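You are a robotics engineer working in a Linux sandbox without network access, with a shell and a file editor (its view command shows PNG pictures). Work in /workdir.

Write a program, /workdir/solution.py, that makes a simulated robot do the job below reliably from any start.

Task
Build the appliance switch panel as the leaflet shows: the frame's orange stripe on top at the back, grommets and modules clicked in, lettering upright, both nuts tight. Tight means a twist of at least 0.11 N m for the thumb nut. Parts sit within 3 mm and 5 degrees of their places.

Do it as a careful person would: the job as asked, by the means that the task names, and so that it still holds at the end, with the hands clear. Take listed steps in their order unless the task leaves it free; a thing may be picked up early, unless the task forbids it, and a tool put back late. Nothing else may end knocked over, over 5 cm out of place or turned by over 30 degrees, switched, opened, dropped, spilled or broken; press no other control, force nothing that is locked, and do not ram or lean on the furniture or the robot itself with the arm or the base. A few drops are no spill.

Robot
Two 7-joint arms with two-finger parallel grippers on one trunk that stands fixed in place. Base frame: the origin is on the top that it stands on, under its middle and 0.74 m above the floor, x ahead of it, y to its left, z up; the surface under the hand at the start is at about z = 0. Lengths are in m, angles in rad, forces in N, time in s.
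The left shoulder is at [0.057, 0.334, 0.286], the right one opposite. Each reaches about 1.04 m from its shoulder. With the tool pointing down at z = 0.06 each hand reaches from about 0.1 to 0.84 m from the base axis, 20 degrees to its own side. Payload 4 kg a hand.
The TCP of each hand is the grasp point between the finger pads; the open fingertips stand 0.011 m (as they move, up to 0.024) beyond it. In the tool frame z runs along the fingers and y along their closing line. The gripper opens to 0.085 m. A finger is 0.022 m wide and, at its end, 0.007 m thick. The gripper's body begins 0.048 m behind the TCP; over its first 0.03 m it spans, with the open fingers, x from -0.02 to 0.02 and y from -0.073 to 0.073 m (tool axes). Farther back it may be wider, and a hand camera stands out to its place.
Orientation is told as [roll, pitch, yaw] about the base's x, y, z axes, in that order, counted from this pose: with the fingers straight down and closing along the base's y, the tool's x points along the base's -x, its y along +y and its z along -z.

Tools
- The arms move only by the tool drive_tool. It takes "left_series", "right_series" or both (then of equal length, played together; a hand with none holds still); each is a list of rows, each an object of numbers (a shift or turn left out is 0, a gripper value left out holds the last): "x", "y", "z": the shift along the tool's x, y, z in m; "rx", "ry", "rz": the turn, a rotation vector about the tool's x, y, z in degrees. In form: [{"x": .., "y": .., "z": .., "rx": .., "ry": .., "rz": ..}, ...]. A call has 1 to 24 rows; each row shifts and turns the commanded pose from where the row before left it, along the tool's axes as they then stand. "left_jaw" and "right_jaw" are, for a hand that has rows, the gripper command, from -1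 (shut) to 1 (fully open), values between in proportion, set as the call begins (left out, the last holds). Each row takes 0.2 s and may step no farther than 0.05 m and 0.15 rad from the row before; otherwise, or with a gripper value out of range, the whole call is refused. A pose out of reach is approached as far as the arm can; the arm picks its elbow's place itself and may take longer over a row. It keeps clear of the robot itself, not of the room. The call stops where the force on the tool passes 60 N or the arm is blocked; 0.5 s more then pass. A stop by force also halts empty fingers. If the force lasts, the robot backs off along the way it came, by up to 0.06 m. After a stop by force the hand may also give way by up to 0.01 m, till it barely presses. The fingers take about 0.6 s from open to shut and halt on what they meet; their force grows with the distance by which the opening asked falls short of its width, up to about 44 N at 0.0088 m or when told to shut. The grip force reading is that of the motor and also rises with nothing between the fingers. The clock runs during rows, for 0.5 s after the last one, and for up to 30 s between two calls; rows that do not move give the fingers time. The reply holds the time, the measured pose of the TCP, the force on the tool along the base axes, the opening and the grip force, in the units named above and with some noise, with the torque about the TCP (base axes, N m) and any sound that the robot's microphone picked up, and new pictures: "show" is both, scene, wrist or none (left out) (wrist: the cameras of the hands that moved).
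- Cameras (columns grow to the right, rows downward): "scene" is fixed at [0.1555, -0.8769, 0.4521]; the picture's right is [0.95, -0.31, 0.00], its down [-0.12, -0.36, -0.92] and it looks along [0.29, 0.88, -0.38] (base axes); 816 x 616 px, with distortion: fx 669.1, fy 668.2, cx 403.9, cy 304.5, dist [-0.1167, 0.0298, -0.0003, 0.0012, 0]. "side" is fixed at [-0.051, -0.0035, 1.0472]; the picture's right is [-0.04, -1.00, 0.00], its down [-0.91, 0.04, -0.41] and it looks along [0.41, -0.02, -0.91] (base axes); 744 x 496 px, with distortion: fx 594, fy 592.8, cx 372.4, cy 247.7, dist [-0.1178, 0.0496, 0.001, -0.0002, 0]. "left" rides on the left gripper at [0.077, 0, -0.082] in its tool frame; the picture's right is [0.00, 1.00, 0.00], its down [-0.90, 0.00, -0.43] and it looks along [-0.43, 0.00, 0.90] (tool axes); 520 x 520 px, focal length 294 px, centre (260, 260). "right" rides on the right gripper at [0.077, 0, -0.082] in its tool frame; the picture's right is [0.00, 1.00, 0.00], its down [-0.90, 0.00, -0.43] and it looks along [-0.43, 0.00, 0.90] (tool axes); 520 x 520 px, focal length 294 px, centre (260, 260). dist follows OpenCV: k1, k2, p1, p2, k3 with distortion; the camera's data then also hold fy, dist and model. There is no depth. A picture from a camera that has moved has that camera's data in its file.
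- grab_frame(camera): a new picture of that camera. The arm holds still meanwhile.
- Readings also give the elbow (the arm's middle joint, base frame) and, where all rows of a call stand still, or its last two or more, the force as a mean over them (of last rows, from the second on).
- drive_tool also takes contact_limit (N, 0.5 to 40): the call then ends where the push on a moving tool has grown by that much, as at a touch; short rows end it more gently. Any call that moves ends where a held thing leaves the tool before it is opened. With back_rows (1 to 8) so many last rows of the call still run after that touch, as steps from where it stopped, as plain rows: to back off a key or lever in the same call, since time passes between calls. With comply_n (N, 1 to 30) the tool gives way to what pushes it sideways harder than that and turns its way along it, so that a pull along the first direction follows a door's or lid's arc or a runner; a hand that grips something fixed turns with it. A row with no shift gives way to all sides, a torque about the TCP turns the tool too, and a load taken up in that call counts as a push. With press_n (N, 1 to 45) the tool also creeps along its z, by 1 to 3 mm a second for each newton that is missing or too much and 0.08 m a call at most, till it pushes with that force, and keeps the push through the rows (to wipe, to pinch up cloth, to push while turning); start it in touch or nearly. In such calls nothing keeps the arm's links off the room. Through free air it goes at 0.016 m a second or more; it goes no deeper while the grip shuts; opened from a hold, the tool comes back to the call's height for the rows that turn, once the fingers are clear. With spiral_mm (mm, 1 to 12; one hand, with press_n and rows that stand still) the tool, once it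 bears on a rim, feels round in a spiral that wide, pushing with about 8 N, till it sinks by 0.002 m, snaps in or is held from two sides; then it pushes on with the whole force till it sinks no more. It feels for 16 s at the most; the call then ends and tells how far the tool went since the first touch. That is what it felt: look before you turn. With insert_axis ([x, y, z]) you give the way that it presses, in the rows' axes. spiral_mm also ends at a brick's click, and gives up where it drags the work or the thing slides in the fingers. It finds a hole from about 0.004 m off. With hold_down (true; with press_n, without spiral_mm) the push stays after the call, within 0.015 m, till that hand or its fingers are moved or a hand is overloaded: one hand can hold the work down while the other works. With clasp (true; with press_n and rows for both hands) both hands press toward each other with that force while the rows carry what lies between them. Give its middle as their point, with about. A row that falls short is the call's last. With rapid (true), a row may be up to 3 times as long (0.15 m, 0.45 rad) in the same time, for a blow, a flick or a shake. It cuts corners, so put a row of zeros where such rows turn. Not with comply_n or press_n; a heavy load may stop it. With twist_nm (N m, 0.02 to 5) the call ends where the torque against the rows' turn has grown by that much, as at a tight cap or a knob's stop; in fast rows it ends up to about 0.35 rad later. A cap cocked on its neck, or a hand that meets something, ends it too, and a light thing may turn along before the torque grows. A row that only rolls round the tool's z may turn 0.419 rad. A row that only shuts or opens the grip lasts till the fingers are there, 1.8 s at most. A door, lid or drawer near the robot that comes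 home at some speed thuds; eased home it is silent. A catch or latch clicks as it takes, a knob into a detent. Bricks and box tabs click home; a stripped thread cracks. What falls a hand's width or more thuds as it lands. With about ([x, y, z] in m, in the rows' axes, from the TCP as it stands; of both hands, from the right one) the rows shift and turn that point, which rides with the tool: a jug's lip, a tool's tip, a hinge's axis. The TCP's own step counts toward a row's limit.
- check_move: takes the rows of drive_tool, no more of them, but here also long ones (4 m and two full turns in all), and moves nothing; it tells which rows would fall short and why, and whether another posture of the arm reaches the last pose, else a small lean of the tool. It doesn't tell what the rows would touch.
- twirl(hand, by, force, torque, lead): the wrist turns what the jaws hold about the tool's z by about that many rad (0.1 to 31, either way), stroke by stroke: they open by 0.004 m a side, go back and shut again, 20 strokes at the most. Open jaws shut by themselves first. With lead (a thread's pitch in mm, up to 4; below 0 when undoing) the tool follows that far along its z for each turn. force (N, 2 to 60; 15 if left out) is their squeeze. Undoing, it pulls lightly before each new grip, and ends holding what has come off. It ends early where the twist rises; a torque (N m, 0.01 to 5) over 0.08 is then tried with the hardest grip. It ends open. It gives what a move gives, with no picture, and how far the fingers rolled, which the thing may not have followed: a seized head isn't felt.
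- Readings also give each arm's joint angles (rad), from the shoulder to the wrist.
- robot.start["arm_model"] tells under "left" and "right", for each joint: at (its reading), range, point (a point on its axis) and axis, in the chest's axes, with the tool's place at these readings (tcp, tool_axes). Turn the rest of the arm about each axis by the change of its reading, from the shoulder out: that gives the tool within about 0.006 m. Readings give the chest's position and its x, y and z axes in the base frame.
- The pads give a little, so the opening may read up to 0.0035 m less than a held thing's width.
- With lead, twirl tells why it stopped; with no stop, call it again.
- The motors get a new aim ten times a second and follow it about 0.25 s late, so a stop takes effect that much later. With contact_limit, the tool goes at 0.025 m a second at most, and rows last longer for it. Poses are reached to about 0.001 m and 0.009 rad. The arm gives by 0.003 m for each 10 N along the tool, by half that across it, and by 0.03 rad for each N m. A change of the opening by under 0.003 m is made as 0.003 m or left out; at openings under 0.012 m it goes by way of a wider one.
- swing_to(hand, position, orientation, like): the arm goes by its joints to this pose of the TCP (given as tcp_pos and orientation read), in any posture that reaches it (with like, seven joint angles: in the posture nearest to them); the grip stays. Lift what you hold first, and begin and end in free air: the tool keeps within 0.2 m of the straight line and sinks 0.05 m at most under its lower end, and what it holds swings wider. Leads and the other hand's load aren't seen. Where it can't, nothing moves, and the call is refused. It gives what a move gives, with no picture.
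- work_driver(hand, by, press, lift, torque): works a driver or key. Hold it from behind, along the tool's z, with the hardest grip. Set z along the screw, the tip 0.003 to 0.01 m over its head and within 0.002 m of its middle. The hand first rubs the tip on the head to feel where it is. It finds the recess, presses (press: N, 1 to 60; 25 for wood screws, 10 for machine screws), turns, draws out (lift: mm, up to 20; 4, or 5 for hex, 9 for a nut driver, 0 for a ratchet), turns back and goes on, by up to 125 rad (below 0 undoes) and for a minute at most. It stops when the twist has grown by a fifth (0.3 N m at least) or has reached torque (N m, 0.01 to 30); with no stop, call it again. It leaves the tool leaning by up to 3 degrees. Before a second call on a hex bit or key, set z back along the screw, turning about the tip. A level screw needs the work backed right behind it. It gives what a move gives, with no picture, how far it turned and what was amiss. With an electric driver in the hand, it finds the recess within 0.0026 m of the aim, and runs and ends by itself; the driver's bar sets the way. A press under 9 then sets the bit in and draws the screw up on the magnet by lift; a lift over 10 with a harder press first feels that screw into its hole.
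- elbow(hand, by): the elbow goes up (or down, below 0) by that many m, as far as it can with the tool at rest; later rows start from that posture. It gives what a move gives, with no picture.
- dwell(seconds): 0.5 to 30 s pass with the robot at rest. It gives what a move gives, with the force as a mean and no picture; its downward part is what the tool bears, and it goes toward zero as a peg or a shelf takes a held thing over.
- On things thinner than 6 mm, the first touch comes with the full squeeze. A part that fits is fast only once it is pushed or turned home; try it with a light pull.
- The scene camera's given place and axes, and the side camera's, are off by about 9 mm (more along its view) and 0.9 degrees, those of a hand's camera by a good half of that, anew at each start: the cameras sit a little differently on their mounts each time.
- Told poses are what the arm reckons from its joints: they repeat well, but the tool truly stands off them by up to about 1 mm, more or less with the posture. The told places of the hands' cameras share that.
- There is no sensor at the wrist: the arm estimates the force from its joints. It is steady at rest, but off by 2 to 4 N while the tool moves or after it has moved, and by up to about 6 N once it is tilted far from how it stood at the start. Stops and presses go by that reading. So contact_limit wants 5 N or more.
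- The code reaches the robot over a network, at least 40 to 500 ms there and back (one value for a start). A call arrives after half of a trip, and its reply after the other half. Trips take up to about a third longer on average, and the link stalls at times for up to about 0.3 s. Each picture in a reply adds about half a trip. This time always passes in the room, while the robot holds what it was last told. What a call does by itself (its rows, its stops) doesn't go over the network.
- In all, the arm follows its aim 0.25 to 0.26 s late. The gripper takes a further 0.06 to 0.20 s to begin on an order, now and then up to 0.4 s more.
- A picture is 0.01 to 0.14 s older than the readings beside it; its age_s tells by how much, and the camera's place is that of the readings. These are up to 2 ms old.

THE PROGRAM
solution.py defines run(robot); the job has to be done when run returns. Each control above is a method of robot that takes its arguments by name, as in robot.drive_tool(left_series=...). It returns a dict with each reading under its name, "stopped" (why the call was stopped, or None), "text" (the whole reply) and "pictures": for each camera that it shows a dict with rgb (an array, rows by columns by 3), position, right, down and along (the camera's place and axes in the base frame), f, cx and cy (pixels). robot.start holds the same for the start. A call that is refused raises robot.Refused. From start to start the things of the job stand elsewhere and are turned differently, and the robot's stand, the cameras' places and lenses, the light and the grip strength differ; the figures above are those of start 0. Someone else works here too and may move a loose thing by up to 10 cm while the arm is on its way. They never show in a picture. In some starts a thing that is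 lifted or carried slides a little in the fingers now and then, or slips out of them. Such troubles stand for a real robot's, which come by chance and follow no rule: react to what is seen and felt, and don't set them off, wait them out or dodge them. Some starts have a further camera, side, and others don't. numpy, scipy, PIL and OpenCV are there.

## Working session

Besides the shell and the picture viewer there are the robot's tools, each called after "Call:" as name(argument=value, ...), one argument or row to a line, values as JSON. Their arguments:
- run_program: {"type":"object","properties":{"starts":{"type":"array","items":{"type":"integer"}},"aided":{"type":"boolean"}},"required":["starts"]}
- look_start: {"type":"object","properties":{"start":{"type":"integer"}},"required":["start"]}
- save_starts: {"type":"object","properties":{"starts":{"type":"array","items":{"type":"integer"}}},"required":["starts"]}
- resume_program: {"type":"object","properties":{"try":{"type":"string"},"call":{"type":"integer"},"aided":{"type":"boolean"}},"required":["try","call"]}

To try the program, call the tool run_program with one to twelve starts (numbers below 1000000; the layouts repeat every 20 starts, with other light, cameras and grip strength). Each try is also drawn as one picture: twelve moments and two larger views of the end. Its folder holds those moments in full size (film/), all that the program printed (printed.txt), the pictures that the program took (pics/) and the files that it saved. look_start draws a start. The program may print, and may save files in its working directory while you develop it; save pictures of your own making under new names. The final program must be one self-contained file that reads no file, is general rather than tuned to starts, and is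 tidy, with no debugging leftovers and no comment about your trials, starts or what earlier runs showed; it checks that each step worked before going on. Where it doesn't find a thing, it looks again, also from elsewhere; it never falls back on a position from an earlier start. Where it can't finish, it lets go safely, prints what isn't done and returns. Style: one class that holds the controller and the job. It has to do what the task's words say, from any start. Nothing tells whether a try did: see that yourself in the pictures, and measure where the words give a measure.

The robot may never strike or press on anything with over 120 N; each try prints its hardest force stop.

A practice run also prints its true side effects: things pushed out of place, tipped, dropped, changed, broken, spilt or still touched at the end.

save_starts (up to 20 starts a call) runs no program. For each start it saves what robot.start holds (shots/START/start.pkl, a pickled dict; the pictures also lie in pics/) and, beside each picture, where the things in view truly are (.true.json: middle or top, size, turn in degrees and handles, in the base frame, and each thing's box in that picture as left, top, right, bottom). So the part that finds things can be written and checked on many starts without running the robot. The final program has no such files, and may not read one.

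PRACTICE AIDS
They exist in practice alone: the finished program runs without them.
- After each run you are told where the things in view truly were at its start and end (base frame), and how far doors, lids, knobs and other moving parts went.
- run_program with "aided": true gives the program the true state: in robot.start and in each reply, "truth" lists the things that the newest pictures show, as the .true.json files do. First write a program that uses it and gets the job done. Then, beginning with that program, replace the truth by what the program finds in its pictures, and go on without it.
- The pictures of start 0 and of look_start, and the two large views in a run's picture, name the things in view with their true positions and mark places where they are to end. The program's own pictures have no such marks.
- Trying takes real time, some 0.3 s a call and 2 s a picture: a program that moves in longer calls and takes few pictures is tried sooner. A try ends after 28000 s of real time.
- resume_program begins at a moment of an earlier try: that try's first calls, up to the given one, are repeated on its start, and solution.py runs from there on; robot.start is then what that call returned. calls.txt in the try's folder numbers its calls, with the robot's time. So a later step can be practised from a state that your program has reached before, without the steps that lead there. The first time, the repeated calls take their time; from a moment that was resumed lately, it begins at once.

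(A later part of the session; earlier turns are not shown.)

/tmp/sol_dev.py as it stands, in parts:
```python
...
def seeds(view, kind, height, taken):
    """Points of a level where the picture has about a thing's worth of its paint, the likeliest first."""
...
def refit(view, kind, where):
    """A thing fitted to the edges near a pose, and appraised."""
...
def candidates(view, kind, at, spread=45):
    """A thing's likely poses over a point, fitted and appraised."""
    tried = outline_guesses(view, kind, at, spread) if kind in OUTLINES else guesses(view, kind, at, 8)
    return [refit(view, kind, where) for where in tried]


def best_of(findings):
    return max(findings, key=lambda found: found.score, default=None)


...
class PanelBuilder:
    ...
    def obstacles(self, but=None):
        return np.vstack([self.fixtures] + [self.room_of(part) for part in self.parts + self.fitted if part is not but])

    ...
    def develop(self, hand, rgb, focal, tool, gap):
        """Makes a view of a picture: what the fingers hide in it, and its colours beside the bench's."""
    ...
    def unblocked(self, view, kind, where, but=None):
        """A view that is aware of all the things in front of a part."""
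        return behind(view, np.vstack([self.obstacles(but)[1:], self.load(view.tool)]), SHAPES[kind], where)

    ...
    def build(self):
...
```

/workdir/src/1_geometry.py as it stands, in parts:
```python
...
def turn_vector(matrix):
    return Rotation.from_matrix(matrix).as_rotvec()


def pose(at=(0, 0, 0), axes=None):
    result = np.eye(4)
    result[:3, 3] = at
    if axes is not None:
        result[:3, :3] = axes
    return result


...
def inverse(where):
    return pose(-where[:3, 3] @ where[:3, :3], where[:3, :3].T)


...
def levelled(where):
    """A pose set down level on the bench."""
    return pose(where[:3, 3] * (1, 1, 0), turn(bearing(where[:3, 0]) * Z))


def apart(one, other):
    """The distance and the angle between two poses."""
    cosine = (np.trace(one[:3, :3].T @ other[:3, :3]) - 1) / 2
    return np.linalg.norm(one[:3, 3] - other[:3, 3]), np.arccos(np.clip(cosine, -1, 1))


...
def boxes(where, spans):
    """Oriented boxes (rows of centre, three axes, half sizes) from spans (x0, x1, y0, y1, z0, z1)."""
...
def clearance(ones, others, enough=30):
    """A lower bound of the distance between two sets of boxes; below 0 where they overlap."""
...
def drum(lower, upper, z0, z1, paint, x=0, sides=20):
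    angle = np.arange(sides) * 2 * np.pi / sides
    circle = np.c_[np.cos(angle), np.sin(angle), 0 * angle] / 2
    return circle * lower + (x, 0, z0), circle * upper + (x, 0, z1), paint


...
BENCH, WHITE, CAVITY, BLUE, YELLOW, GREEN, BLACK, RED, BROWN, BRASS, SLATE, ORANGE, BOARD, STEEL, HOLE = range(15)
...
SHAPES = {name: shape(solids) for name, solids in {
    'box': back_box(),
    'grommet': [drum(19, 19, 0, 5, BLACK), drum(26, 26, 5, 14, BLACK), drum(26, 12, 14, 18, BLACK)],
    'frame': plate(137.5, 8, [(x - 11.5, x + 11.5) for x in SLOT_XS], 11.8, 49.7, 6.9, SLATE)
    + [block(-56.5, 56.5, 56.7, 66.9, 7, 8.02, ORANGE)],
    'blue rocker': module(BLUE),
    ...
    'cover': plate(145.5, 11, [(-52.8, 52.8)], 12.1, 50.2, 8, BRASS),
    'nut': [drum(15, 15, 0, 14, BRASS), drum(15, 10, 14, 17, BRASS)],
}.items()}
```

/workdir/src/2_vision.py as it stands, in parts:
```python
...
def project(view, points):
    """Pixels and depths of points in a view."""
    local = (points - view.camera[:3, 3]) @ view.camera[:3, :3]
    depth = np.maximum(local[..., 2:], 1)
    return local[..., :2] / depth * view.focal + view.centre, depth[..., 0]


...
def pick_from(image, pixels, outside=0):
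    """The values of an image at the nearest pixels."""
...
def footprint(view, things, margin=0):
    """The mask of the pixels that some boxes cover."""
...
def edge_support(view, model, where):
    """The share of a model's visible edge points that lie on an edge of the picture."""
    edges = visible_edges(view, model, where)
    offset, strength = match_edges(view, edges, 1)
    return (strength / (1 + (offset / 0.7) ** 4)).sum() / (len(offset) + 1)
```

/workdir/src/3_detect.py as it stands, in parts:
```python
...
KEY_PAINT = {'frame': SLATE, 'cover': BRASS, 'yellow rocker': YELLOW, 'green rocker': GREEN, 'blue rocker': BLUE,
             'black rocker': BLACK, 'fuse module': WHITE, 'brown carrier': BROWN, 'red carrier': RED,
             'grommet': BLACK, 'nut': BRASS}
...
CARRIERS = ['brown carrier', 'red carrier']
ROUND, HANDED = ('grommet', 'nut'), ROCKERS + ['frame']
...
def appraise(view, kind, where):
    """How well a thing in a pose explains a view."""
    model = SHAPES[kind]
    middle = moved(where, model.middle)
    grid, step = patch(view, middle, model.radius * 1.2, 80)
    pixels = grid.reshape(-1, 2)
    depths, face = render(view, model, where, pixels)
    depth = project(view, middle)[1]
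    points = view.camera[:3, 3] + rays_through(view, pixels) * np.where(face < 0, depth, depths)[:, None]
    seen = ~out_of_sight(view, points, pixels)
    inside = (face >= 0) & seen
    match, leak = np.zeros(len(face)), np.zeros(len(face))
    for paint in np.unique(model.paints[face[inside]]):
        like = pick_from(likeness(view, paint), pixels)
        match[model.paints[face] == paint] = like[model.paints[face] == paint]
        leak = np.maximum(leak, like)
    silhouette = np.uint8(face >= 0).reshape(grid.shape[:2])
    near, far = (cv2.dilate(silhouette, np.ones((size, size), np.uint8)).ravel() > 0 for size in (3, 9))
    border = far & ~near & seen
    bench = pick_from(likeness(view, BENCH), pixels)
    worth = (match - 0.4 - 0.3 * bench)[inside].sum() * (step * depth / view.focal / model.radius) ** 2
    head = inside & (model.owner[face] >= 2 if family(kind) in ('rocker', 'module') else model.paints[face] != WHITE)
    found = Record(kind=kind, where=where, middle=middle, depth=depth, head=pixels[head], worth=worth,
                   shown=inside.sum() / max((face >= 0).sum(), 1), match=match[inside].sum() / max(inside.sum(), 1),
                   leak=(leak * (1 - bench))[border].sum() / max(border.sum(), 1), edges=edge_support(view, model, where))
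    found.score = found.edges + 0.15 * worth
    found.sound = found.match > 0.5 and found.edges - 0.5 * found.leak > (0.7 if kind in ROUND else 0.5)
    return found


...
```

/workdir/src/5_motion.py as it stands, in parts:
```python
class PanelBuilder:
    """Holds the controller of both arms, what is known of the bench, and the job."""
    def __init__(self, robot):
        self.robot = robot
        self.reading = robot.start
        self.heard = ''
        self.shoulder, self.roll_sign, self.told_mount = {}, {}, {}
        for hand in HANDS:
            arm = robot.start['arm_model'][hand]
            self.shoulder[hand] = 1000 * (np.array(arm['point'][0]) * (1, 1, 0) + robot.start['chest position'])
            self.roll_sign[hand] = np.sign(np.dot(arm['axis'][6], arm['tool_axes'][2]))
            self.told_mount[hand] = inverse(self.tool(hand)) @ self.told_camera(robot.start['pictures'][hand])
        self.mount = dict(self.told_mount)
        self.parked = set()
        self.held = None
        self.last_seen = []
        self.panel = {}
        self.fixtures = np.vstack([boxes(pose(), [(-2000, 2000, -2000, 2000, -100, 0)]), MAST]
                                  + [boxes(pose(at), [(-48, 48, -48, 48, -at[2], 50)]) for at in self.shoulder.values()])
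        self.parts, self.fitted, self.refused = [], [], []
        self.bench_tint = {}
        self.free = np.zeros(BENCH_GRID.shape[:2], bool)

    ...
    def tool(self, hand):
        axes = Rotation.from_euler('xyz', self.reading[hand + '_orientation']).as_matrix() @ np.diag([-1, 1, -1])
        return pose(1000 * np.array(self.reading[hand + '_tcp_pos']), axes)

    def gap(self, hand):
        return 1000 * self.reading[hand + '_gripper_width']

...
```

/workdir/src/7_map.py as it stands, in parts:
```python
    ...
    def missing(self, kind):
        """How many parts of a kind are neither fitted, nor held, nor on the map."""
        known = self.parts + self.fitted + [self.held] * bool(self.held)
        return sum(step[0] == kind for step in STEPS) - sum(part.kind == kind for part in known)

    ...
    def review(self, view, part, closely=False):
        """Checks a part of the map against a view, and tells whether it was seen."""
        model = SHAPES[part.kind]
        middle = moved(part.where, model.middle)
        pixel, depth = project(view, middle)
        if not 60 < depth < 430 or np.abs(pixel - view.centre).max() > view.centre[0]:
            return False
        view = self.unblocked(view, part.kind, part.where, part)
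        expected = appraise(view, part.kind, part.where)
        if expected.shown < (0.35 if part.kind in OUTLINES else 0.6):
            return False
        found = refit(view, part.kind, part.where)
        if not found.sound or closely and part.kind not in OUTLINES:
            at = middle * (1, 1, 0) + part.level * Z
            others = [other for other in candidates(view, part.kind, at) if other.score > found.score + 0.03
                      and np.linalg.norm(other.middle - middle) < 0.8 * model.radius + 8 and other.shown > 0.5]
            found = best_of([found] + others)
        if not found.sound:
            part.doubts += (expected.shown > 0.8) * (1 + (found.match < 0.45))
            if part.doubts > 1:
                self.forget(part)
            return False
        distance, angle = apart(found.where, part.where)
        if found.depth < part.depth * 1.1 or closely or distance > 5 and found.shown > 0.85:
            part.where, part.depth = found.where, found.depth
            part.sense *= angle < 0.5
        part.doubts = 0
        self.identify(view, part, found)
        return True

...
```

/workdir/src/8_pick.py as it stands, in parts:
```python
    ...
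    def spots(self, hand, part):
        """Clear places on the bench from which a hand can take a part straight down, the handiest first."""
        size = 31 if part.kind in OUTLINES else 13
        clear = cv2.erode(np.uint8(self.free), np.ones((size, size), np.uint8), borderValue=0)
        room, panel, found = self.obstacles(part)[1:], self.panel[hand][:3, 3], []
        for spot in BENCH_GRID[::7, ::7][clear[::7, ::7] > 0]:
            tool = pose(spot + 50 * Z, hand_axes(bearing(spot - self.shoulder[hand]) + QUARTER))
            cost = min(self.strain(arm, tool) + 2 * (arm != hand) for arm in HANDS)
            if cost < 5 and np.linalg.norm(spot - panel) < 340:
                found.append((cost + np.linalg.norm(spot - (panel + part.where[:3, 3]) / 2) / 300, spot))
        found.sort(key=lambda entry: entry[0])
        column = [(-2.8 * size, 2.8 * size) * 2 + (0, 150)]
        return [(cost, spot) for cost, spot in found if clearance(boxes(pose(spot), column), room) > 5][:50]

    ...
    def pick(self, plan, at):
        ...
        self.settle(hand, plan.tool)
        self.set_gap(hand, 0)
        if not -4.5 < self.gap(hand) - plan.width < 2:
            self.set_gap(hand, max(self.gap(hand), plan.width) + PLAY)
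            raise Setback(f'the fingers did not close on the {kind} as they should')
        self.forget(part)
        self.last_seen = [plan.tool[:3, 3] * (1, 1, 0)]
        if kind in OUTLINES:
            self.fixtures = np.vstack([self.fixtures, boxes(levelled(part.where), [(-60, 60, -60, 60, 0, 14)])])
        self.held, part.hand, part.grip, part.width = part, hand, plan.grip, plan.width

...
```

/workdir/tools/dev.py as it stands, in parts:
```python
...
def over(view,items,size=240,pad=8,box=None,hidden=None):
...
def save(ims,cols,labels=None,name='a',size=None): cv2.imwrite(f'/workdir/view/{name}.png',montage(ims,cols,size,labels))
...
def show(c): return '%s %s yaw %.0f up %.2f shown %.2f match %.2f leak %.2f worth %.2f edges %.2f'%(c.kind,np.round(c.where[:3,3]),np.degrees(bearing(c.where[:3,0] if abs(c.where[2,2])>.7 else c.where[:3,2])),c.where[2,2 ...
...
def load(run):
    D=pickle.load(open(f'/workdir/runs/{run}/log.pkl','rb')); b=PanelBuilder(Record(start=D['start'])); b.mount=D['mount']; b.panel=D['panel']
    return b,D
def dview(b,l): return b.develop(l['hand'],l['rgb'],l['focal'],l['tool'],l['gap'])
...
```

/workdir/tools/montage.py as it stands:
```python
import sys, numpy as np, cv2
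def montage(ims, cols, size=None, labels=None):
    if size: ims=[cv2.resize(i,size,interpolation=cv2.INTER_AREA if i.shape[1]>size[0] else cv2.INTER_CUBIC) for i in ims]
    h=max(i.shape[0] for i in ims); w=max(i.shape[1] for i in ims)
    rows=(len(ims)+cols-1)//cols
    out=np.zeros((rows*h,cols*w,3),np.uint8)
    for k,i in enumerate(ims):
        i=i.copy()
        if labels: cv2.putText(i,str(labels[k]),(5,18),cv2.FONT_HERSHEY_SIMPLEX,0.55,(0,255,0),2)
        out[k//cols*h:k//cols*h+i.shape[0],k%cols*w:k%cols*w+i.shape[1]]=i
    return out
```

```bash
cd /workdir; export OMP_NUM_THREADS=1; cat > /tmp/a.py <<'E'
exec(open('/workdir/tools/dev.py').read())
for run in ('009_start1','010_start7','010_start11','010_start9'):
    b,D=load(run); b.parts,b.free,b.fixtures=pickle.load(open('/tmp/map_%s.pkl'%run,'rb'))
    for p in b.parts:
        if p.kind=='nut':
            print(run,p.where[:3,3],p.where[:3,2],p.depth)
            for l in D['log'][1:]:
                v=dview(b,l); px,d=project(v,p.where[:3,3])
                if 50<d<260 and not pick_from(v.hidden,px[None],True)[0]:
                    print('    %.0f'%d,['%.1f:%.2f'%(c.where[2,2],c.score) for c in candidates(v,'nut',p.where[:3,3]*(1,1,0))][:5])
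b,D=load('010_start9'); b.parts,b.free,b.fixtures=pickle.load(open('/tmp/map_010_start9.pkl','rb'))
for l in D['log'][1:]:
    v=dview(b,l); at=np.array([214,34,0.]); px,d=project(v,at)
    if 50<d<430 and not pick_from(v.hidden,px[None],True)[0]:
        c=best_of(candidates(b.unblocked(v,'brown carrier',pose(at)),'brown carrier',at)); core=boxes(c.where,SHAPES[c.kind].middle[:,None]+(SHAPES[c.kind].span-SHAPES[c.kind].middle[:,None])*.6)
        print(l['tag'],show(c),c.sound,clearance(core,b.obstacles()[1:]),[np.linalg.norm(a-at).round() for a in seeds(v,'brown carrier',0,footprint(v,b.obstacles()[1:],1))[:8]])
E
python3 /tmp/a.py
```

```text
009_start1 [496.66 140.21  16.99] [ 0.  0. -1.] 251.523226431272
    247 ['-0.0:0.81', '1.0:1.07', '-0.0:1.03', '-1.0:1.14', '-0.0:0.66']
    255 ['-0.0:0.72', '1.0:1.00', '-0.0:0.92', '-1.0:1.13', '0.0:0.64']
    160 ['1.0:1.03', '-0.0:0.60', '0.0:0.46', '-1.0:1.08', '-0.0:0.56']
    243 ['1.0:1.07', '-0.0:0.62', '-0.0:0.83', '-1.0:1.10', '0.0:0.60']
    204 ['1.0:1.00', '-0.0:0.68', '-1.0:0.98', '0.0:0.86', '0.0:0.55']
009_start1 [486.24  -4.87   0.03] [-0.01  0.    1.  ] 197.30898761047973
    199 ['1.0:1.07', '-0.0:0.67', '-0.0:0.54', '-1.0:1.11', '0.0:0.54']
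    204 ['1.0:1.10', '-0.0:0.60', '-0.0:0.47', '-0.0:0.60', '-0.0:0.55']
    204 ['-0.0:0.75', '0.0:0.98', '1.0:1.07', '-1.0:1.14', '-0.0:0.53']
    241 ['-0.0:0.60', '1.0:0.94', '-1.0:0.67', '-0.0:0.79', '0.0:0.70']
    234 ['1.0:1.11', '-0.0:0.80', '-0.0:0.68', '-1.0:1.16', '-0.0:0.52']
010_start7 [ 487.62 -129.04   16.99] [ 0. -0. -1.] 241.73043044968867
    247 ['1.0:1.03', '-0.0:0.74', '-0.0:0.98', '-1.0:1.10', '-0.0:0.56']
    143 ['1.0:0.95', '-0.0:0.75', '-0.0:0.55', '-1.0:1.04', '-0.0:0.55']
    235 ['-0.0:0.83', '1.0:1.06', '-0.0:0.99', '-1.0:1.13', '0.0:0.60']
010_start7 [493.54  72.33  16.98] [ 0.  0. -1.] 252.9723006836793
    259 ['-0.0:0.82', '0.0:0.97', '1.0:1.04', '-1.0:1.09', '-0.0:0.56']
    170 ['1.0:0.91', '0.0:0.79', '-0.0:0.61', '-1.0:1.00', '-0.0:0.57']
    244 ['1.0:1.14', '-0.0:0.87', '-0.0:1.10', '-1.0:1.17', '-0.0:0.64']
    164 ['1.0:1.04', '-0.0:0.62', '-0.0:0.41', '-1.0:1.04', '-0.0:0.53']
    149 ['1.0:1.03', '-0.0:0.60', '-0.0:0.51', '0.0:0.49', '-1.0:1.08']
    157 ['1.0:1.03', '-0.0:0.76', '-0.0:0.50', '-1.0:1.08', '-0.0:0.47']
    204 ['1.0:1.06', '-0.0:0.69', '-1.0:0.96', '0.0:0.78', '-0.0:0.60']
010_start11 [472.55 200.09  16.99] [ 0.  0. -1.] 253.5678632784445
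    243 ['0.0:0.73', '-0.0:0.95', '1.0:1.02', '-1.0:1.10', '-0.0:0.57']
    138 ['1.0:1.01', '-0.0:0.54', '0.0:0.56', '0.0:0.49', '-0.0:0.56']
    245 ['-0.0:0.74', '1.0:0.97', '-0.0:0.94', '-1.0:1.10', '-0.0:0.52']
    167 ['1.0:0.93', '-0.0:0.68', '0.0:0.88', '-1.0:0.97', '-0.0:0.58']
    184 ['1.0:1.00', '-0.0:0.58', '0.0:0.76', '-1.0:1.03', '0.0:0.44']
    133 ['1.0:1.04', '0.0:0.66', '0.0:0.80', '-1.0:1.08', '-0.0:0.57']
    216 ['1.0:0.98', '-1.0:0.99', '-0.0:0.64', '0.0:0.85', '-0.0:0.52']
    247 ['1.0:0.94', '-0.0:0.55', '-0.0:0.63', '-0.0:0.62', '-1.0:0.68']
010_start11 [499.54  45.9   16.99] [ 0. -0. -1.] 224.24971085888728
    257 ['1.0:1.01', '-0.0:0.84', '-0.0:1.07', '-1.0:1.07', '0.0:0.50']
    195 ['1.0:0.95', '0.0:0.72', '-0.0:0.53', '-1.0:1.00', '0.0:0.66']
    216 ['0.0:0.71', '1.0:1.08', '0.0:0.94', '-1.0:1.16', '-0.0:0.60']
    251 ['-0.0:0.75', '-0.0:0.92', '1.0:1.09', '-1.0:1.11', '-0.0:0.56']
010_start9 [393.11  30.44  16.98] [ 0.01  0.01 -1.  ] 199.87516929004076
    231 ['1.0:1.07', '-0.0:0.67', '0.0:0.72', '-1.0:1.13', '-0.0:0.57']
    191 ['1.0:0.98', '-0.0:0.56', '-0.0:0.43', '-1.0:1.05', '0.0:0.52']
    248 ['1.0:1.05', '-0.0:0.88', '-0.0:0.64', '-1.0:1.12', '0.0:0.54']
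    205 ['1.0:1.06', '0.0:0.70', '-0.0:0.57', '-1.0:1.11', '-0.0:0.59']
    193 ['-0.0:0.63', '-0.0:0.57', '1.0:0.92', '-0.0:0.45', '0.0:0.68']
    199 ['1.0:1.04', '-0.0:0.66', '0.0:0.88', '-1.0:1.05', '-0.0:0.65']
    223 ['1.0:1.00', '-1.0:0.84', '-0.0:0.68', '0.0:0.69', '-0.0:0.53']
010_start9 [445.9   4.3   0. ] [ 0. -0.  1.] 317.67515915614956
    249 ['1.0:1.04', '-0.0:0.81', '-0.0:0.62', '-1.0:1.09', '0.0:0.53']
    243 ['1.0:0.99', '-0.0:0.62', '-1.0:0.76', '0.0:0.73', '-0.0:0.62']
cal brown carrier [213.  33.  -0.] yaw 4 up 1.00 shown 0.94 match 0.78 leak 0.03 worth 0.45 edges 0.57 True 4.055577582633318 [np.float64(3.0), np.float64(433.0)]
cal brown carrier [214.  33.  -0.] yaw 3 up 1.00 shown 1.00 match 0.88 leak 0.10 worth 0.50 edges 0.80 True 3.8591369329312633 [np.float64(1.0)]
cal brown carrier [213.  33.  -0.] yaw 6 up 1.00 shown 0.91 match 0.74 leak 0.03 worth 0.47 edges 0.51 True 4.158264237544613 [np.float64(4.0)]
cal brown carrier [213.  33.   0.] yaw 4 up 1.00 shown 0.87 match 0.59 leak 0.00 worth 0.25 edges 0.61 True 4.252661233307204 [np.float64(6.0)]
cal brown carrier [216.  21.  12.] yaw 107 up 0.00 shown 0.43 match 0.76 leak 0.00 worth 0.23 edges 0.63 True 4.548045079672888 [np.float64(15.0)]
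survey brown carrier [213.  31.  -0.] yaw -4 up 1.00 shown 0.72 match 0.64 leak 0.00 worth 0.32 edges 0.50 False 3.482471418388669 [np.float64(11.0)]
cal brown carrier [213.  35.  -0.] yaw 2 up 1.00 shown 0.96 match 0.76 leak 0.01 worth 0.45 edges 0.53 True 5.730230211326044 [np.float64(3.0)]
cal brown carrier [213.  35.   0.] yaw 3 up 1.00 shown 0.92 match 0.70 leak 0.00 worth 0.35 edges 0.78 True 5.597063955013623 [np.float64(9.0)]
cal brown carrier [213.  35.   0.] yaw 2 up 1.00 shown 0.99 match 0.82 leak 0.11 worth 0.44 edges 0.60 True 5.634393872404089 [np.float64(4.0)]
cal brown carrier [213.  35.  -0.] yaw 4 up 1.00 shown 0.87 match 0.65 leak 0.00 worth 0.33 edges 0.68 True 5.469099842550604 [np.float64(5.0)]
cal brown carrier [213.  35.  -0.] yaw 4 up 1.00 shown 0.95 match 0.63 leak 0.03 worth 0.34 edges 0.72 True 5.486435069014268 [np.float64(8.0), np.float64(477.0), np.float64(475.0), np.float64(588.0)]
survey brown carrier [213.  34.  -0.] yaw 1 up 1.00 shown 1.00 match 0.45 leak 0.14 worth 0.02 edges 0.53 False 4.709550445542788 [np.float64(3.0)]
survey brown carrier [215.  33.  -0.] yaw 3 up 1.00 shown 1.00 match 0.80 leak 0.06 worth 0.65 edges 0.63 True 2.6382856770445495 []
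survey brown carrier [217.  35.  -0.] yaw 1 up 1.00 shown 0.42 match 0.72 leak 0.01 worth 0.33 edges 0.71 True 3.119335695753022 [np.float64(14.0)]
survey brown carrier [215.  36.  -0.] yaw -0 up 1.00 shown 0.65 match 0.74 leak 0.03 worth 0.47 edges 0.69 True 4.625626770713395 [np.float64(3.0)]
brown fuse carrier brown carrier [214.  35.   0.] yaw 3 up 1.00 shown 0.97 match 0.49 leak 0.05 worth 0.09 edges 0.77 False 4.846063687467295 [np.float64(3.0)]
fuse module brown carrier [215.  35.  -0.] yaw 3 up 1.00 shown 0.66 match 0.63 leak 0.02 worth 0.20 edges 0.66 True 3.69907551047548 [np.float64(3.0)]
green rocker module brown carrier [213.  33.  -0.] yaw 1 up 1.00 shown 0.75 match 0.60 leak 0.05 worth 0.24 edges 0.64 True 4.203401427133897 []
```

```bash
cd /workdir; export OMP_NUM_THREADS=1; cat > /tmp/a.py <<'E'
exec(open('/workdir/tools/dev.py').read())
ims=[];lab=[]
for run in ('009_start1','010_start7','010_start11','010_start9','010_start14'):
    b,D=load(run); b.parts,b.free,b.fixtures=pickle.load(open('/tmp/map_%s.pkl'%run,'rb'))
    for p in b.parts:
        if p.kind=='nut':
            for l in D['log'][1:]:
                v=dview(b,l); px,d=project(v,p.where[:3,3])
                if 50<d<158 and not pick_from(v.hidden,px[None],True)[0]:
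                    c=refit(v,'nut',pose(p.where[:3,3]*(1,1,0))); px=project(v,c.middle)[0]
                    ims+=[over(v,[],size=225,box=(px[0],px[1],34*294/d)),over(v,[('nut',c.where)],size=225,box=(px[0],px[1],34*294/d))]
save(ims[:24],8)
E
python3 /tmp/a.py; ls runs/007*/pics | tail -5; ls runs/008*
```

```text
172_right.png
179_right.json
179_right.png
182_right.json
182_right.png
calls.txt
film
film.png
log.pkl
pics
printed.txt
solution.py
```

View /workdir/view/a.png

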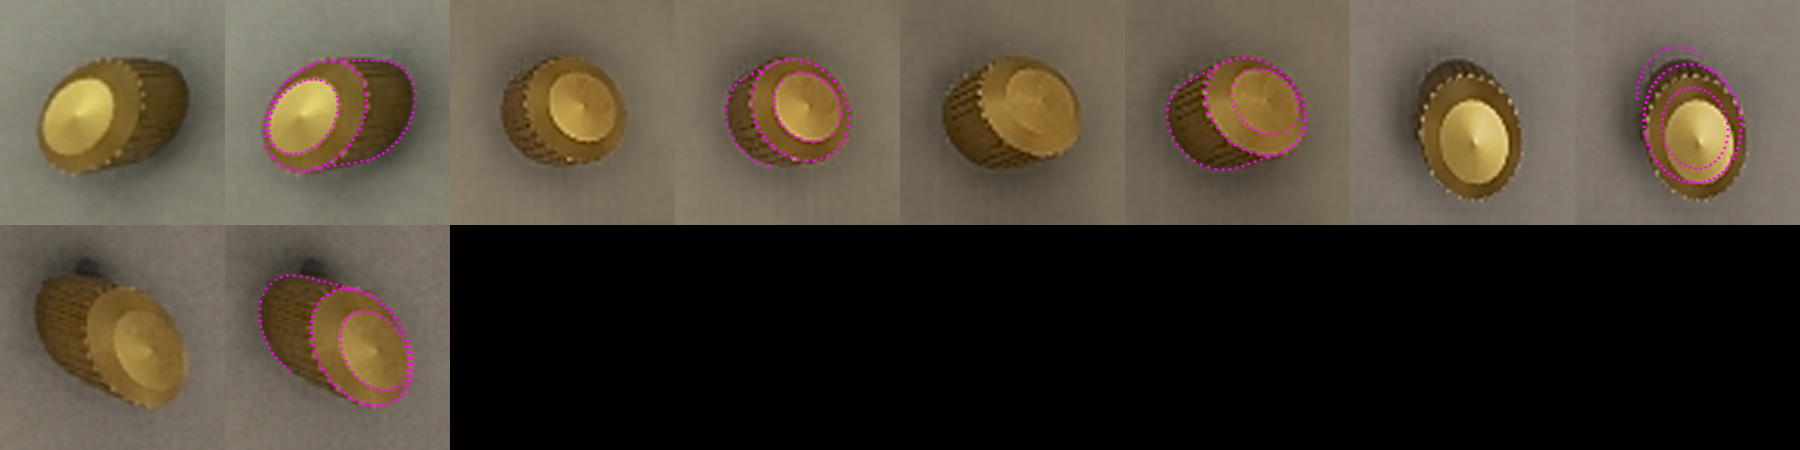

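```bash
cd /workdir; export OMP_NUM_THREADS=1; python3 - <<'E'
s=open('src/1_geometry.py').read()
s=s.replace("'nut': [drum(15, 15, 0, 14, BRASS), drum(15, 10, 14, 17, BRASS)],","'nut': [drum(12.5, 15, 0, 1.5, BRASS), drum(15, 15, 1.5, 14, BRASS), drum(15, 10, 14, 17, BRASS),\n            drum(5, 5, -0.02, 1, HOLE, sides=10)],")
open('src/1_geometry.py','w').write(s)
s=open('src/3_detect.py').read()
s=s.replace("""    found.score = found.edges + 0.15 * worth
    found.sound = found.match > 0.5 and found.edges - 0.5 * found.leak > (0.7 if kind in ROUND else 0.5)
""","""    # Only the modules are about as likely to lie as to stand.
    unusual = (1 - where[2, 2]) * (0.06 if kind in ROUND else 0.03 if kind in CARRIERS or where[2, 2] < -0.5 else 0)
    found.score = found.edges + 0.15 * worth - unusual
    merit = found.edges - 0.5 * found.leak + 0.5 * min(found.match - 0.65, 0)
    found.sound = found.match > 0.35 and merit > (0.68 if kind in ROUND else 0.48)
""")
open('src/3_detect.py','w').write(s)
s=open('src/7_map.py').read()
s=s.replace("part.doubts += (expected.shown > 0.8) * (1 + (found.match < 0.45))","part.doubts += (expected.shown > 0.8) * (2 if found.match < 0.4 and found.edges < 0.5 else 0.5)")
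open('src/7_map.py','w').write(s)
s=open('src/8_pick.py').read()
s=s.replace("""            self.fixtures = np.vstack([self.fixtures, boxes(levelled(part.where), [(-60, 60, -60, 60, 0, 14)])])
""","""            self.rests.append(part.where[:3, 3])
""")
s=s.replace("if cost < 5 and np.linalg.norm(spot - panel) < 340:","if cost < 5 and np.linalg.norm(spot - panel) < 340 and all(np.linalg.norm(spot - at) > 150 for at in self.rests):")
open('src/8_pick.py','w').write(s)
s=open('src/5_motion.py').read()
s=s.replace("self.parts, self.fitted, self.refused = [], [], []","self.parts, self.fitted, self.refused, self.rests = [], [], [], []")
open('src/5_motion.py','w').write(s)
E
cat > tools/debug.py <<'E'


def run(robot):
    import time, pickle, traceback, zlib
    np.set_printoptions(precision=1, suppress=True, linewidth=200)
    b = PanelBuilder(robot); LOG = []; t0 = time.time(); c0 = time.process_time(); tag = ['']
    def P(*a): print('%4.0f' % b.reading['time'], *a)
    def wrap(name, after=None, before=None):
        f = getattr(b, name)
        def g(*a, **k):
            old = tag[0]; tag[0] = name
            pre = before(*a, **k) if before else None
            try: r = f(*a, **k)
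            finally: tag[0] = old
            if after: after(r, pre, *a, **k)
            return r
        setattr(b, name, g)
    def snap(): return dict(parts=[dict(vars(p)) for p in b.parts], fitted=[dict(vars(p)) for p in b.fitted], held=b.held and dict(vars(b.held)), fixtures=b.fixtures)
    ph = b.photo
    def photo(hand):
        v = ph(hand)
        LOG.append(dict(tag=tag[0], hand=hand, png=cv2.imencode('.png', np.uint8(v.rgb))[1], focal=v.focal, tool=v.tool, gap=b.gap(hand), t=b.reading['time'], truth=b.reading.get('truth'), state=snap()))
        return v
    b.photo = photo
    def dlt(A, B):
        d = inverse(A) @ B
        return '%s %s' % (d[:3, 3], np.degrees(turn_vector(d[:3, :3])))
    def desc(p): return '%s@%s^%.1f' % (p.kind, p.where[:2, 3].round().astype(int), p.where[2, 2])
    wrap('survey', lambda r, pre: P('SURVEY', len(LOG), 'pics, panel', b.panel['left'][:3, 3], b.panel['right'][:3, 3], 'missing', {k: b.missing(k) for k in KEY_PAINT if b.missing(k)}, 'real %.0f' % (time.time() - t0)))
    wrap('choose', lambda r, pre, kind, at: P('PLAN', kind, r and '%s %s %s cost %.1f lean %.0f' % (desc(r.part), r.hand, 'direct' if r.direct else 'STAGE', r.cost, np.degrees(np.arccos(min(-r.tool[2, 2], 1))))))
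    wrap('pick', lambda r, pre, plan, at: P('  picked gap %.1f' % b.gap(plan.hand), 'moved %.1f' % apart(pre, plan.part.where)[0], '#%d' % (len(LOG) - 1)), lambda plan, at: plan.part.where)
    wrap('inspect', lambda v, pre: P('  inhand', dlt(inverse(pre), inverse(b.held.grip)), 'e%.2f' % edge_support(v, SHAPES[b.held.kind], v.tool @ inverse(b.held.grip)), '#%d' % (len(LOG) - 1)), lambda: b.held.grip)
    wrap('seat_in', lambda r, pre, view, kind, at: P('  seat', dlt(b.panel[view.hand] @ pose(at), r)))
    wrap('lower', lambda r, pre, hand, goal, entry: P('  lower rise %.1f' % r, (b.tool(hand) - goal)[:2, 3], b.heard, str(b.reading['stopped'])[:30]))
    wrap('press', lambda r, pre, hand, goal, force, **o: P('  press', o, 'rise %.1f' % r, (b.tool(hand) - goal)[:2, 3], b.heard, str(b.reading['stopped'])[:60]))
    wrap('seen_in_seat', lambda r, pre, hand, part, seat: P('  SEATED' if r else '  NOT SEATED', dlt(seat, part.where), '#%d' % (len(LOG) - 1)))
    wrap('set_down', lambda r, pre: P('  set down', desc(b.parts[-1])))
    wrap('straighten', lambda r, pre, hand: P('  straighten', hand, r))
    wrap('look')
    tw = robot.twirl
    def twirl(**k):
        r = tw(**k); print('     twirl', r['fingers rolled'], r['strokes'], r['stopped'], 'z %.1f' % (1000 * r[k['hand'] + '_tcp_pos'][2]), r.get('heard')); return r
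    robot.twirl = twirl
    cm = robot.check_move
    def chk(**k):
        r = cm(**k)
        if 'fall short' in r['text']: P('  check', tag[0], r['text'][:150])
        return r
    robot.check_move = chk
    nt = b.note
    def note(reply):
        s = nt(reply)
        if s and tag[0] not in ('lower', 'set_down') and 'twist' not in s: P('  stop in', tag[0], s[:110])
        if reply.get('heard') and tag[0] not in ('lower', 'press'): P('  heard in', tag[0], reply['heard'])
        return s
    b.note = note
    try: b.build()
    except Exception: traceback.print_exc(file=__import__('sys').stdout)
    finally:
        P('END fitted', len(b.fitted), 'pics', len(LOG), 'real %.0f cpu %.0f' % (time.time() - t0, time.process_time() - c0))
        pickle.dump(dict(log=LOG, start={k: v for k, v in robot.start.items()}, mount=b.mount, panel=b.panel, free=b.free, state=snap()), open('log.pkl', 'wb'))
E
cat >> tools/dev.py <<'E'
def state(b,l):
    s=l['state']; b.parts=[Record(**p) for p in s['parts']]; b.fitted=[Record(**p) for p in s['fitted']]; b.held=s['held'] and Record(**s['held']); b.fixtures=s['fixtures']
    return b.develop(l['hand'],cv2.imdecode(l['png'],1),l['focal'],l['tool'],l['gap'])
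E
tools/mk.sh tools/debug.py
```

```text
(no output)
```

Call:
run_program(
  starts=[1],
)

```text
start 1: the program ran to its end; ended at 1443 s after 1072 calls; force stops 0; side effects: grid nut1 is still touched; picture: runs/011_start1/film.png
truly, at the start (base frame, m): grid frame middle [0.219, -0.233, 0.012], turned -74.0 degrees; brown fuse carrier middle [0.385, 0.44, 0.016], turned -49.0 degrees; red fuse carrier middle [0.179, 0.035, 0.016], turned 65.0 degrees; brown fuse carrier middle [0.509, 0.086, 0.016], turned 150.0 degrees; red fuse carrier middle [0.44, 0.329, 0.016], turned -73.0 degrees; brass cover plate middle [0.515, -0.2, 0.017], turned -81.0 degrees; cable grommet middle [0.393, -0.12, 0.009], turned 22.0 degrees; cable grommet middle [0.281, -0.1, 0.009], turned -95.0 degrees; blue rocker module middle [0.476, 0.271, 0.02], turned -107.0 degrees; fuse module middle [0.327, 0.225, 0.018], turned -94.0 degrees; yellow rocker module middle [0.546, 0.401, 0.012], turned 156.0 degrees; fuse module middle [0.312, 0.269, 0.018], turned -90.0 degrees; green rocker module middle [0.492, 0.207, 0.012], turned -115.0 degrees; fuse module middle [0.332, 0.345, 0.012], turned -77.0 degrees; black rocker module middle [0.46, 0.379, 0.02], turned -121.0 degrees; fuse module middle [0.5, 0.5, 0.012], turned 47.0 degrees
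truly, at the end (base frame, m): grid frame middle [0.364, 0.06, 0.062], turned -90.0 degrees; brown fuse carrier middle [0.333, 0.046, 0.076], turned 90.0 degrees; red fuse carrier middle [0.333, 0.02, 0.076], turned 90.0 degrees; brown fuse carrier middle [0.333, 0.098, 0.076], turned 90.0 degrees; red fuse carrier middle [0.333, 0.072, 0.076], turned 90.0 degrees; brass cover plate middle [0.365, 0.06, 0.067], turned -90.0 degrees; cable grommet middle [0.365, 0.086, 0.024], turned 112.0 degrees; cable grommet middle [0.365, 0.034, 0.024], turned -7.0 degrees; blue rocker module middle [0.395, 0.099, 0.064], turned -90.0 degrees; fuse module middle [0.333, 0.098, 0.062], turned -89.0 degrees; yellow rocker module middle [0.395, 0.073, 0.064], turned -90.0 degrees; fuse module middle [0.333, 0.072, 0.062], turned -90.0 degrees; green rocker module middle [0.396, 0.047, 0.064], turned -90.0 degrees; fuse module middle [0.334, 0.02, 0.062], turned 90.0 degrees; black rocker module middle [0.396, 0.021, 0.064], turned -90.0 degrees; fuse module middle [0.334, 0.046, 0.062], turned 90.0 degrees
w 1 (right hand):
1346   inhand [0.7 0.  0.7] [ 0.1 -1.  -0. ] e0.66 #144
1346   seat [-0.1  0.1  0.2] [ 0.  0. -0.]
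1349   lower rise 22.4 [ 0.1 -0.2]  stopped in row 1 (right hand):
1351   inhand [0.6 0.  0.7] [ 0.  -0.5 -0. ] e0.69 #145
1351   seat [-0.4  0.1  0.3] [-0.  0. -0.]
1354   lower rise 23.0 [0.3 0. ]  stopped in row 1 (right hand):
1356   inhand [0.2 0.  0.5] [ 0.   0.7 -0. ] e0.77 #146
1356   seat [-0.2  0.1  0.1] [-0.  0.  0.]
1358   lower rise 23.7 [-0.1 -0.2]  stopped in row 1 (right hand):
the nut would not go into its seat; trying again
1363   inhand [-0.  -0.1  0.1] [ 0.2  0.7 -0. ] e0.72 #147
1370   set down nut@[290 230]^1.0
1370 PLAN nut nut@[290 230]^1.0 right direct cost 0.0 lean 0
1377   picked gap 14.5 moved 2.1 #148
1380   inhand [ 1.2 -0.1  0.7] [ 0.3 -1.7  0. ] e0.72 #149
1380   seat [-0.1  0.1  0.1] [ 0.  -0.   0.1]
1383   lower rise 21.4 [0.1 0.2]  stopped in row 1 (right hand):
1385   inhand [0.5 0.  0.4] [-0.  -0.6  0. ] e0.70 #150
1385   seat [-0.1 -0.   0. ] [ 0. -0. -0.]
1388   lower rise 22.3 [ 0.4 -0.1]  stopped in row 1 (right hand):
1391   inhand [ 0.4 -0.1  0.7] [ 0.1  1.  -0. ] e0.68 #151
1391   seat [-0.1 -0.   0.1] [-0. -0. -0.]
1393   lower rise 22.4 [ 0.4 -0. ]  stopped in row 1 (right hand):
1396   inhand [0.5 0.  0.7] [0.1 0.1 0. ] e0.70 #152
1396   seat [-0.3 -0.2  0.1] [ 0. -0. -0.]
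1398   lower rise 23.3 [ 0.2 -0.4]  stopped in row 1 (right hand):
the nut would not go into its seat; trying again
1402   inhand [-2.6 -0.  -1.1] [-0.1  7.  -0. ] e0.73 #153
1409   set down nut@[325 230]^1.0
1409 PLAN nut nut@[325 230]^1.0 right direct cost 0.0 lean 0
1416   picked gap 14.5 moved 0.6 #154
1420   inhand [ 0.4 -0.2  0.1] [ 0.1 -3.4  0. ] e0.72 #155
1420   seat [-0.1 -0.   0.2] [ 0.  -0.  -0.1]
1422   lower rise 20.7 [-0.2 -0.2]  stopped in row 1 (right hand):
1425   inhand [ 0.2 -0.1  0.1] [ 0.1 -0.5 -0. ] e0.74 #156
1425   seat [-0.1 -0.   0.3] [-0.  0. -0.]
1427   lower rise 20.5 [-0.4 -0.3]  stopped in row 1 (right hand):
1430   inhand [0.3 0.1 0.2] [ 0.  -0.6 -0. ] e0.71 #157
1430   seat [-0.   0.1  0.2] [-0.  0. -0.]
1432   lower rise 21.0 [-0.5  0.2]  stopped in row 1 (right hand):
1435   inhand [-0.3  0.1 -0.1] [ 0.1  0.6 -0. ] e0.75 #158
1435   seat [-0.  -0.2  0.2] [ 0.  0. -0.]
1437   lower rise 20.8 [ 0.1 -0.3]  stopped in row 1 (right hand):
the nut would not go into its seat; trying again
Stopped, since the nut could not be fitted. Not fitted: nut, nut
1443 END fitted 16 pics 159 real 1719 cpu 125
```

```bash
cd /workdir; sed 's/stopped in row \([0-9]*\) (.*//' runs/011_start1/printed.txt | head -178 | cut -c1-150
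```

```text
 127 SURVEY 17 pics, panel [365.1  59.   -0.5] [365.3  59.7  -0.1] missing {} real 186
 127 PLAN grommet grommet@[ 393 -122]^1.0 right direct cost 0.0 lean 1
 138   picked gap 26.0 moved 1.3 #17
 142   inhand [ 0.1 -0.2  0. ] [ 0.3  0.5 -0. ] e0.87 #18
 142   seat [-0.3  0.1  0.5] [-0.  0. -0.]
 152   lower rise 1.4 [0.1 0. ]  
 153   press {} rise -1.3 [0.3 0.5] snap None
 158   SEATED [ 0.  -0.2 -0.2] [0.  0.6 0. ] #19
 158 PLAN grommet grommet@[ 280 -101]^1.0 right direct cost 0.1 lean 1
 171   picked gap 25.5 moved 1.0 #20
 176   inhand [ 0.7 -0.2  0.4] [-0.  -0.4  0. ] e0.87 #21
 176   seat [-0.3  0.2  0.2] [ 0. -0.  0.]
 185   lower rise 2.3 [-0.1  0.3]  
 187   press {} rise 0.5 [0.2 0.6] snap None
 191   SEATED [-0.3 -0.2  0.3] [-0.1  0.8  0. ] #22
 191 PLAN frame frame@[ 218 -234]^1.0 left direct cost 0.7 lean 6
 211   picked gap 55.2 moved 0.3 #23
 217   inhand [ 0.   0.2 -0.4] [ 0.  -0.2  0.3] e0.62 #24
 217   seat [0.1 0.1 0.1] [0.  0.  0.1]
 224   lower rise -0.2 [ 0.2 -0.3]  None
 228   SEATED [ 1.   0.3 -0.5] [ 0.1 -0.1  0.4] #25
 228 PLAN blue rocker blue rocker@[476 271]^1.0 left direct cost 0.0 lean 0
 241   picked gap 34.0 moved 0.6 #26
 244   inhand [-0.  -0.3  0.1] [-0.3  0.5 -0. ] e0.82 #27
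 244   seat [ 0.9 -0.1 -0.8] [0.  0.  0.3]
 252   lower rise 3.2 [ 0.5 -0.1]  
 254   press {} rise 2.0 [0.6 0. ] snap None
 258   SEATED [-0.4  0.6  1.6] [ 0.1 -0.1  0.1] #28
 258 PLAN yellow rocker yellow rocker@[529 409]^0.1 left STAGE cost 16.2 lean 0
 270   picked gap 42.1 moved 0.8 #29
 273   inhand [-0.3  0.2 -1. ] [-0.1  0.4 -0.2] e0.83 #30
 280   set down yellow rocker@[411 272]^0.1
 280 PLAN yellow rocker yellow rocker@[411 272]^0.1 left STAGE cost 9.6 lean 30
 291   picked gap 42.1 moved 1.0 #31
 297   inhand [ 0.1  0.1 -0.4] [-0.  -0.2 -0.1] e0.83 #32
 304   set down yellow rocker@[395 -85]^1.0
 304 PLAN yellow rocker yellow rocker@[395 -85]^1.0 left direct cost 0.0 lean 0
 321   picked gap 34.0 moved 0.6 #33
 324   inhand [ 0.8 -0.4  0.3] [-0.3 -0.2  0.1] e0.81 #34
 324   seat [ 0.7 -0.1 -0.9] [0.  0.  0.3]
 332   lower rise 15.1 [0.  0.5]  
 334   press {} rise 1.5 [ 0.3 -0.1] snap None
 338   SEATED [-0.2  0.7  1.7] [-0.   0.3 -0.1] #35
 338 PLAN green rocker green rocker@[484 187]^0.1 left STAGE cost 9.1 lean 40
 352   picked gap 42.1 moved 0.6 #36
 358   inhand [ 0.7 -0.4 -0.4] [-0.4 -0.2  0.1] e0.83 #37
 364   set down green rocker@[430 230]^1.0
 364 PLAN green rocker green rocker@[430 230]^1.0 left direct cost 0.0 lean 0
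 376   picked gap 34.0 moved 0.4 #38
 381   inhand [ 0.2 -0.4 -0.2] [-0.2  0.5  0. ] e0.77 #39
 381   seat [ 0.8  0.3 -0.6] [0.  0.  0.1]
 389   lower rise 16.1 [0.2 0.6]  
 391   press {} rise 1.7 [ 0.2 -0.2] snap None
 395   SEATED [ 0.1 -0.   1.5] [ 0.3 -0.1 -0.1] #40
 395 PLAN black rocker black rocker@[461 378]^1.0 left direct cost 0.0 lean 1
 408   picked gap 34.0 moved 0.3 #41
 412   inhand [-0.8 -0.3  0.1] [-0.1  0.6 -0.1] e0.78 #42
 412   seat [ 0.6 -0.2 -0.5] [0.  0.  0.1]
 420   lower rise 2.6 [ 0.4 -0.4]  
 422   press {} rise 1.2 [ 0.3 -0.5] snap None
 426   SEATED [-1.1  0.3  0.9] [ 0.3  0.9 -0.1] #43
 426 PLAN fuse module fuse module@[327 225]^1.0 left direct cost 0.2 lean 0
 438   picked gap 34.0 moved 0.4 #44
 441   inhand [-0.7  0.2  0.5] [0.1 0.1 0.2] e0.78 #45
 441   seat [ 0.9  0.3 -0.3] [0.  0.  0.1]
 449   lower rise 2.3 [-0.4  0.2]  
 451   press {} rise 1.0 [-0.2 -0.2] snap None
 455   SEATED [0.1 0.5 1.1] [-0.2  0.4  0.3] #46
 455 PLAN fuse module fuse module@[312 268]^1.0 left direct cost 0.9 lean 0
 467   picked gap 34.0 moved 0.1 #47
 471   inhand [ 0.2 -0.2  0. ] [-0.4  0.4  0.1] e0.73 #48
 471   seat [ 0.9  0.2 -0.4] [-0.  0.  0.]
 479   lower rise 2.2 [ 0.1 -0.2]  
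 481   press {} rise 0.7 [-0.   0.1] snap None
 485   SEATED [0.3 0.4 1.2] [-0.  -0.1 -0.1] #49
 485 PLAN fuse module fuse module@[513 513]^0.1 left STAGE cost 8.9 lean 30
 497   picked gap 42.1 moved 1.1 #50
 502   inhand [-0.1 -0.1 -0.2] [0.2 1.1 0.3] e0.75 #51
 509   set down fuse module@[430 230]^1.0
 509 PLAN fuse module fuse module@[430 230]^1.0 left direct cost 0.0 lean 0
 522   picked gap 34.0 moved 0.6 #52
 525   inhand [ 0.4 -0.   0.4] [ 0.3 -0.1  0.1] e0.77 #53
 525   seat [ 0.7  0.2 -0.3] [-0.  0. -0.]
 532   lower rise 2.3 [-0.5 -0.4]  
 534   press {} rise 1.0 [-0.2 -0.7] snap None
 539   SEATED [ 0.3 -0.5  1.1] [0.2 0.4 0.1] #54
 539 PLAN fuse module fuse module@[336 328]^0.1 left STAGE cost 9.0 lean 40
 552   picked gap 42.1 moved 0.8 #55
 561   inhand [-0.   0.1 -1. ] [-0.3  0.7 -0.1] e0.90 #56
 568   set down fuse module@[360 230]^1.0
 568 PLAN fuse module fuse module@[360 230]^1.0 left direct cost 0.0 lean 0
 585   picked gap 34.0 moved 0.2 #57
 590   inhand [-0.7 -0.2 -0.4] [-0.1  0.2  0. ] e0.71 #58
 590   seat [ 0.9  0.2 -0.2] [-0.   0.  -0.1]
 598   lower rise 2.5 [-0.3 -0.3]  
 599   press {} rise 0.0 [-0.2 -0.4] snap None
 604   SEATED [-0.2 -0.3  0.8] [ 0.2 -0.7 -0. ] #59
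 604 PLAN brown carrier brown carrier@[510  84]^1.0 left direct cost 0.0 lean 1
 614   picked gap 23.9 moved 1.1 #60
 618   inhand [ 0.3  0.1 -0.9] [-0.1 -0.1  0.1] e0.65 #61
 618   seat [ 0.6  0.1 -0.3] [-0.  -0.   0.1]
 625   lower rise 17.2 [0.2 0.1]  
 627   inhand [ 0.2 -0.  -0.3] [-0.1  0.1  0.1] e0.65 #62
 627   seat [ 0.4  0.1 -0.3] [ 0.  -0.   0.1]
 634   lower rise 17.7 [-0.6 -0.2]  
 638   stop in press 
 638   press {'spiral_mm': 3} rise -0.2 [-1.9  0.7]  
 640   press {} rise -0.2 [-1.8  0.5]  None
 643   SEATED [-0.2  1.3  1.6] [-0.9 -1.  -0.1] #63
 643 PLAN red carrier red carrier@[441 329]^1.0 left direct cost 0.0 lean 1
 660   picked gap 23.9 moved 0.2 #64
 669   inhand [-1.  -0.2 -0.4] [-0.1  0.1  0. ] e0.75 #65
 669   seat [ 0.2 -1.2 -0.2] [-0. -0.  0.]
 676   lower rise 17.3 [-0.3  0.1]  
 678   inhand [-0.  -0.2  0.1] [-0.1  0.   0. ] e0.77 #66
 678   seat [ 0.1 -1.1 -0.1] [-0. -0.  0.]
 685   lower rise -0.2 [-0.5 -0.5]  None
 687   press {} rise -0.2 [-0.6 -0.6]  None
 691   SEATED [ 0.4 -0.5  0.9] [ 0.1  1.4 -0.2] #67
 691 PLAN brown carrier brown carrier@[386 440]^1.0 left direct cost 0.0 lean 1
 708   picked gap 23.9 moved 0.5 #68
 717   inhand [-0.7 -0.   0.2] [0.1 0.6 0. ] e0.72 #69
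 717   seat [ 0.4 -1.3 -0.2] [-0.   0.  -0.1]
 724   lower rise 0.1 [-0.5 -0.4]  None
 726   press {} rise -0.1 [-0.3 -0.6]  None
 730   SEATED [ 0.2 -0.2  0.9] [0.1 1.  0.1] #70
 730 PLAN red carrier red carrier@[178  34]^1.0 left direct cost 0.1 lean 1
 741   picked gap 23.9 moved 0.2 #71
 745   inhand [-0.1  0.3 -0.3] [ 0.3 -0.3 -0.1] e0.82 #72
 745   seat [ 0.8 -1.3 -0.3] [ 0.   0.  -0.1]
 752   lower rise 17.3 [-0.3 -0.2]  
 754   inhand [-0.1 -0.1 -0.2] [-0.1  0.4 -0. ] e0.79 #73
 754   seat [ 0.8 -1.4 -0.3] [0. 0. 0.]
 761   lower rise -0.3 [0.3 0.1]  None
 763   press {} rise -0.3 [ 0.3 -0.1]  None
 767   SEATED [-0.3  0.1  1.1] [ 0.3 -1.4 -0.6] #74
 767 PLAN cover cover@[ 513 -201]^1.0 right direct cost 0.7 lean 1
 782   picked gap 26.0 moved 3.0 #75
 782   check  right hand would fall short: row 2, 3 (row 2: joint 1 at its end (1 is at the shoulder); short by 0.026 m and 0.017 rad; another posture
 789   straighten right True
 793   inhand [ 0.7 -0.3  1.1] [-0.3  0.1 -0.1] e0.61 #76
 793   seat [-0.5  0.4  0.2] [-0.  -0.   0.1]
 801   SEATED [-0.9  0.5 -0.8] [0.1 0.3 0.2] #77
 801 PLAN nut nut@[486  -6]^1.0 right direct cost 0.0 lean 0
 815   picked gap 15.6 moved 0.9 #78
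 820   inhand [ 1.4 -0.2  0.8] [-0.  -2.7  0. ] e0.78 #79
 820   seat [-0.5  0.2  0.1] [-0. -0.  0.]
 827   lower rise 5.6 [-0.2  1. ]  
     twirl 9.163 4 the grip shut on nothing z 116.9 None
 871   stop in  the grip shut on nothing
     twirl 0.0 0 the jaws are shut, and hold nothing z 116.8 None
 874   stop in  the jaws are shut, and hold nothing
     twirl 0.0 0 the jaws are shut, and hold nothing z 116.8 None
 878   stop in  the jaws are shut, and hold nothing
     twirl 0.0 0 the jaws are shut, and hold nothing z 116.8 None
 880   stop in  the jaws are shut, and hold nothing
     twirl 0.0 0 the jaws are shut, and hold nothing z 116.8 None
 884   stop in  the jaws are shut, and hold nothing
     twirl 0.0 0 the jaws are shut, and hold nothing z 116.8 None
 886   stop in  the jaws are shut, and hold nothing
     twirl 0.0 0 the jaws are shut, and hold nothing z 116.8 None
 890   stop in  the jaws are shut, and hold nothing
     twirl 0.0 0 the jaws are shut, and hold nothing z 116.8 None
 893   stop in  the jaws are shut, and hold nothing
 897   NOT SEATED [-0.7 -0.   3.7] [-0.2 -0.1  0.1] #80
the nut does not sit as it should; trying again
 897 PLAN nut nut@[498 141]^1.0 right direct cost 0.7 lean 0
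 909   picked gap 15.6 moved 1.1 #81
 914   inhand [ 1.6 -0.2  1.2] [ 0.  -1.9 -0. ] e0.71 #82
 914   seat [-0.3  0.1  0.1] [ 0. -0. -0.]
 916   lower rise 21.8 [-0.1  0.3]  
 919   inhand [0.9 0.  0.8] [-0.1 -0.7  0. ] e0.70 #83
 919   seat [-0.1 -0.   0.2] [-0. -0.  0.]
 921   lower rise 22.6 [ 0.1 -0.2]  
 924   inhand [0.7 0.  0.6] [ 0.  -1.4  0. ] e0.74 #84
 924   seat [-0.3  0.1  0.1] [-0.  -0.   0.1]
 926   lower rise 23.5 [0.2 0. ]  
 928   inhand [ 0.2 -0.1  0. ] [-0.1 -0.8 -0. ] e0.75 #85
```

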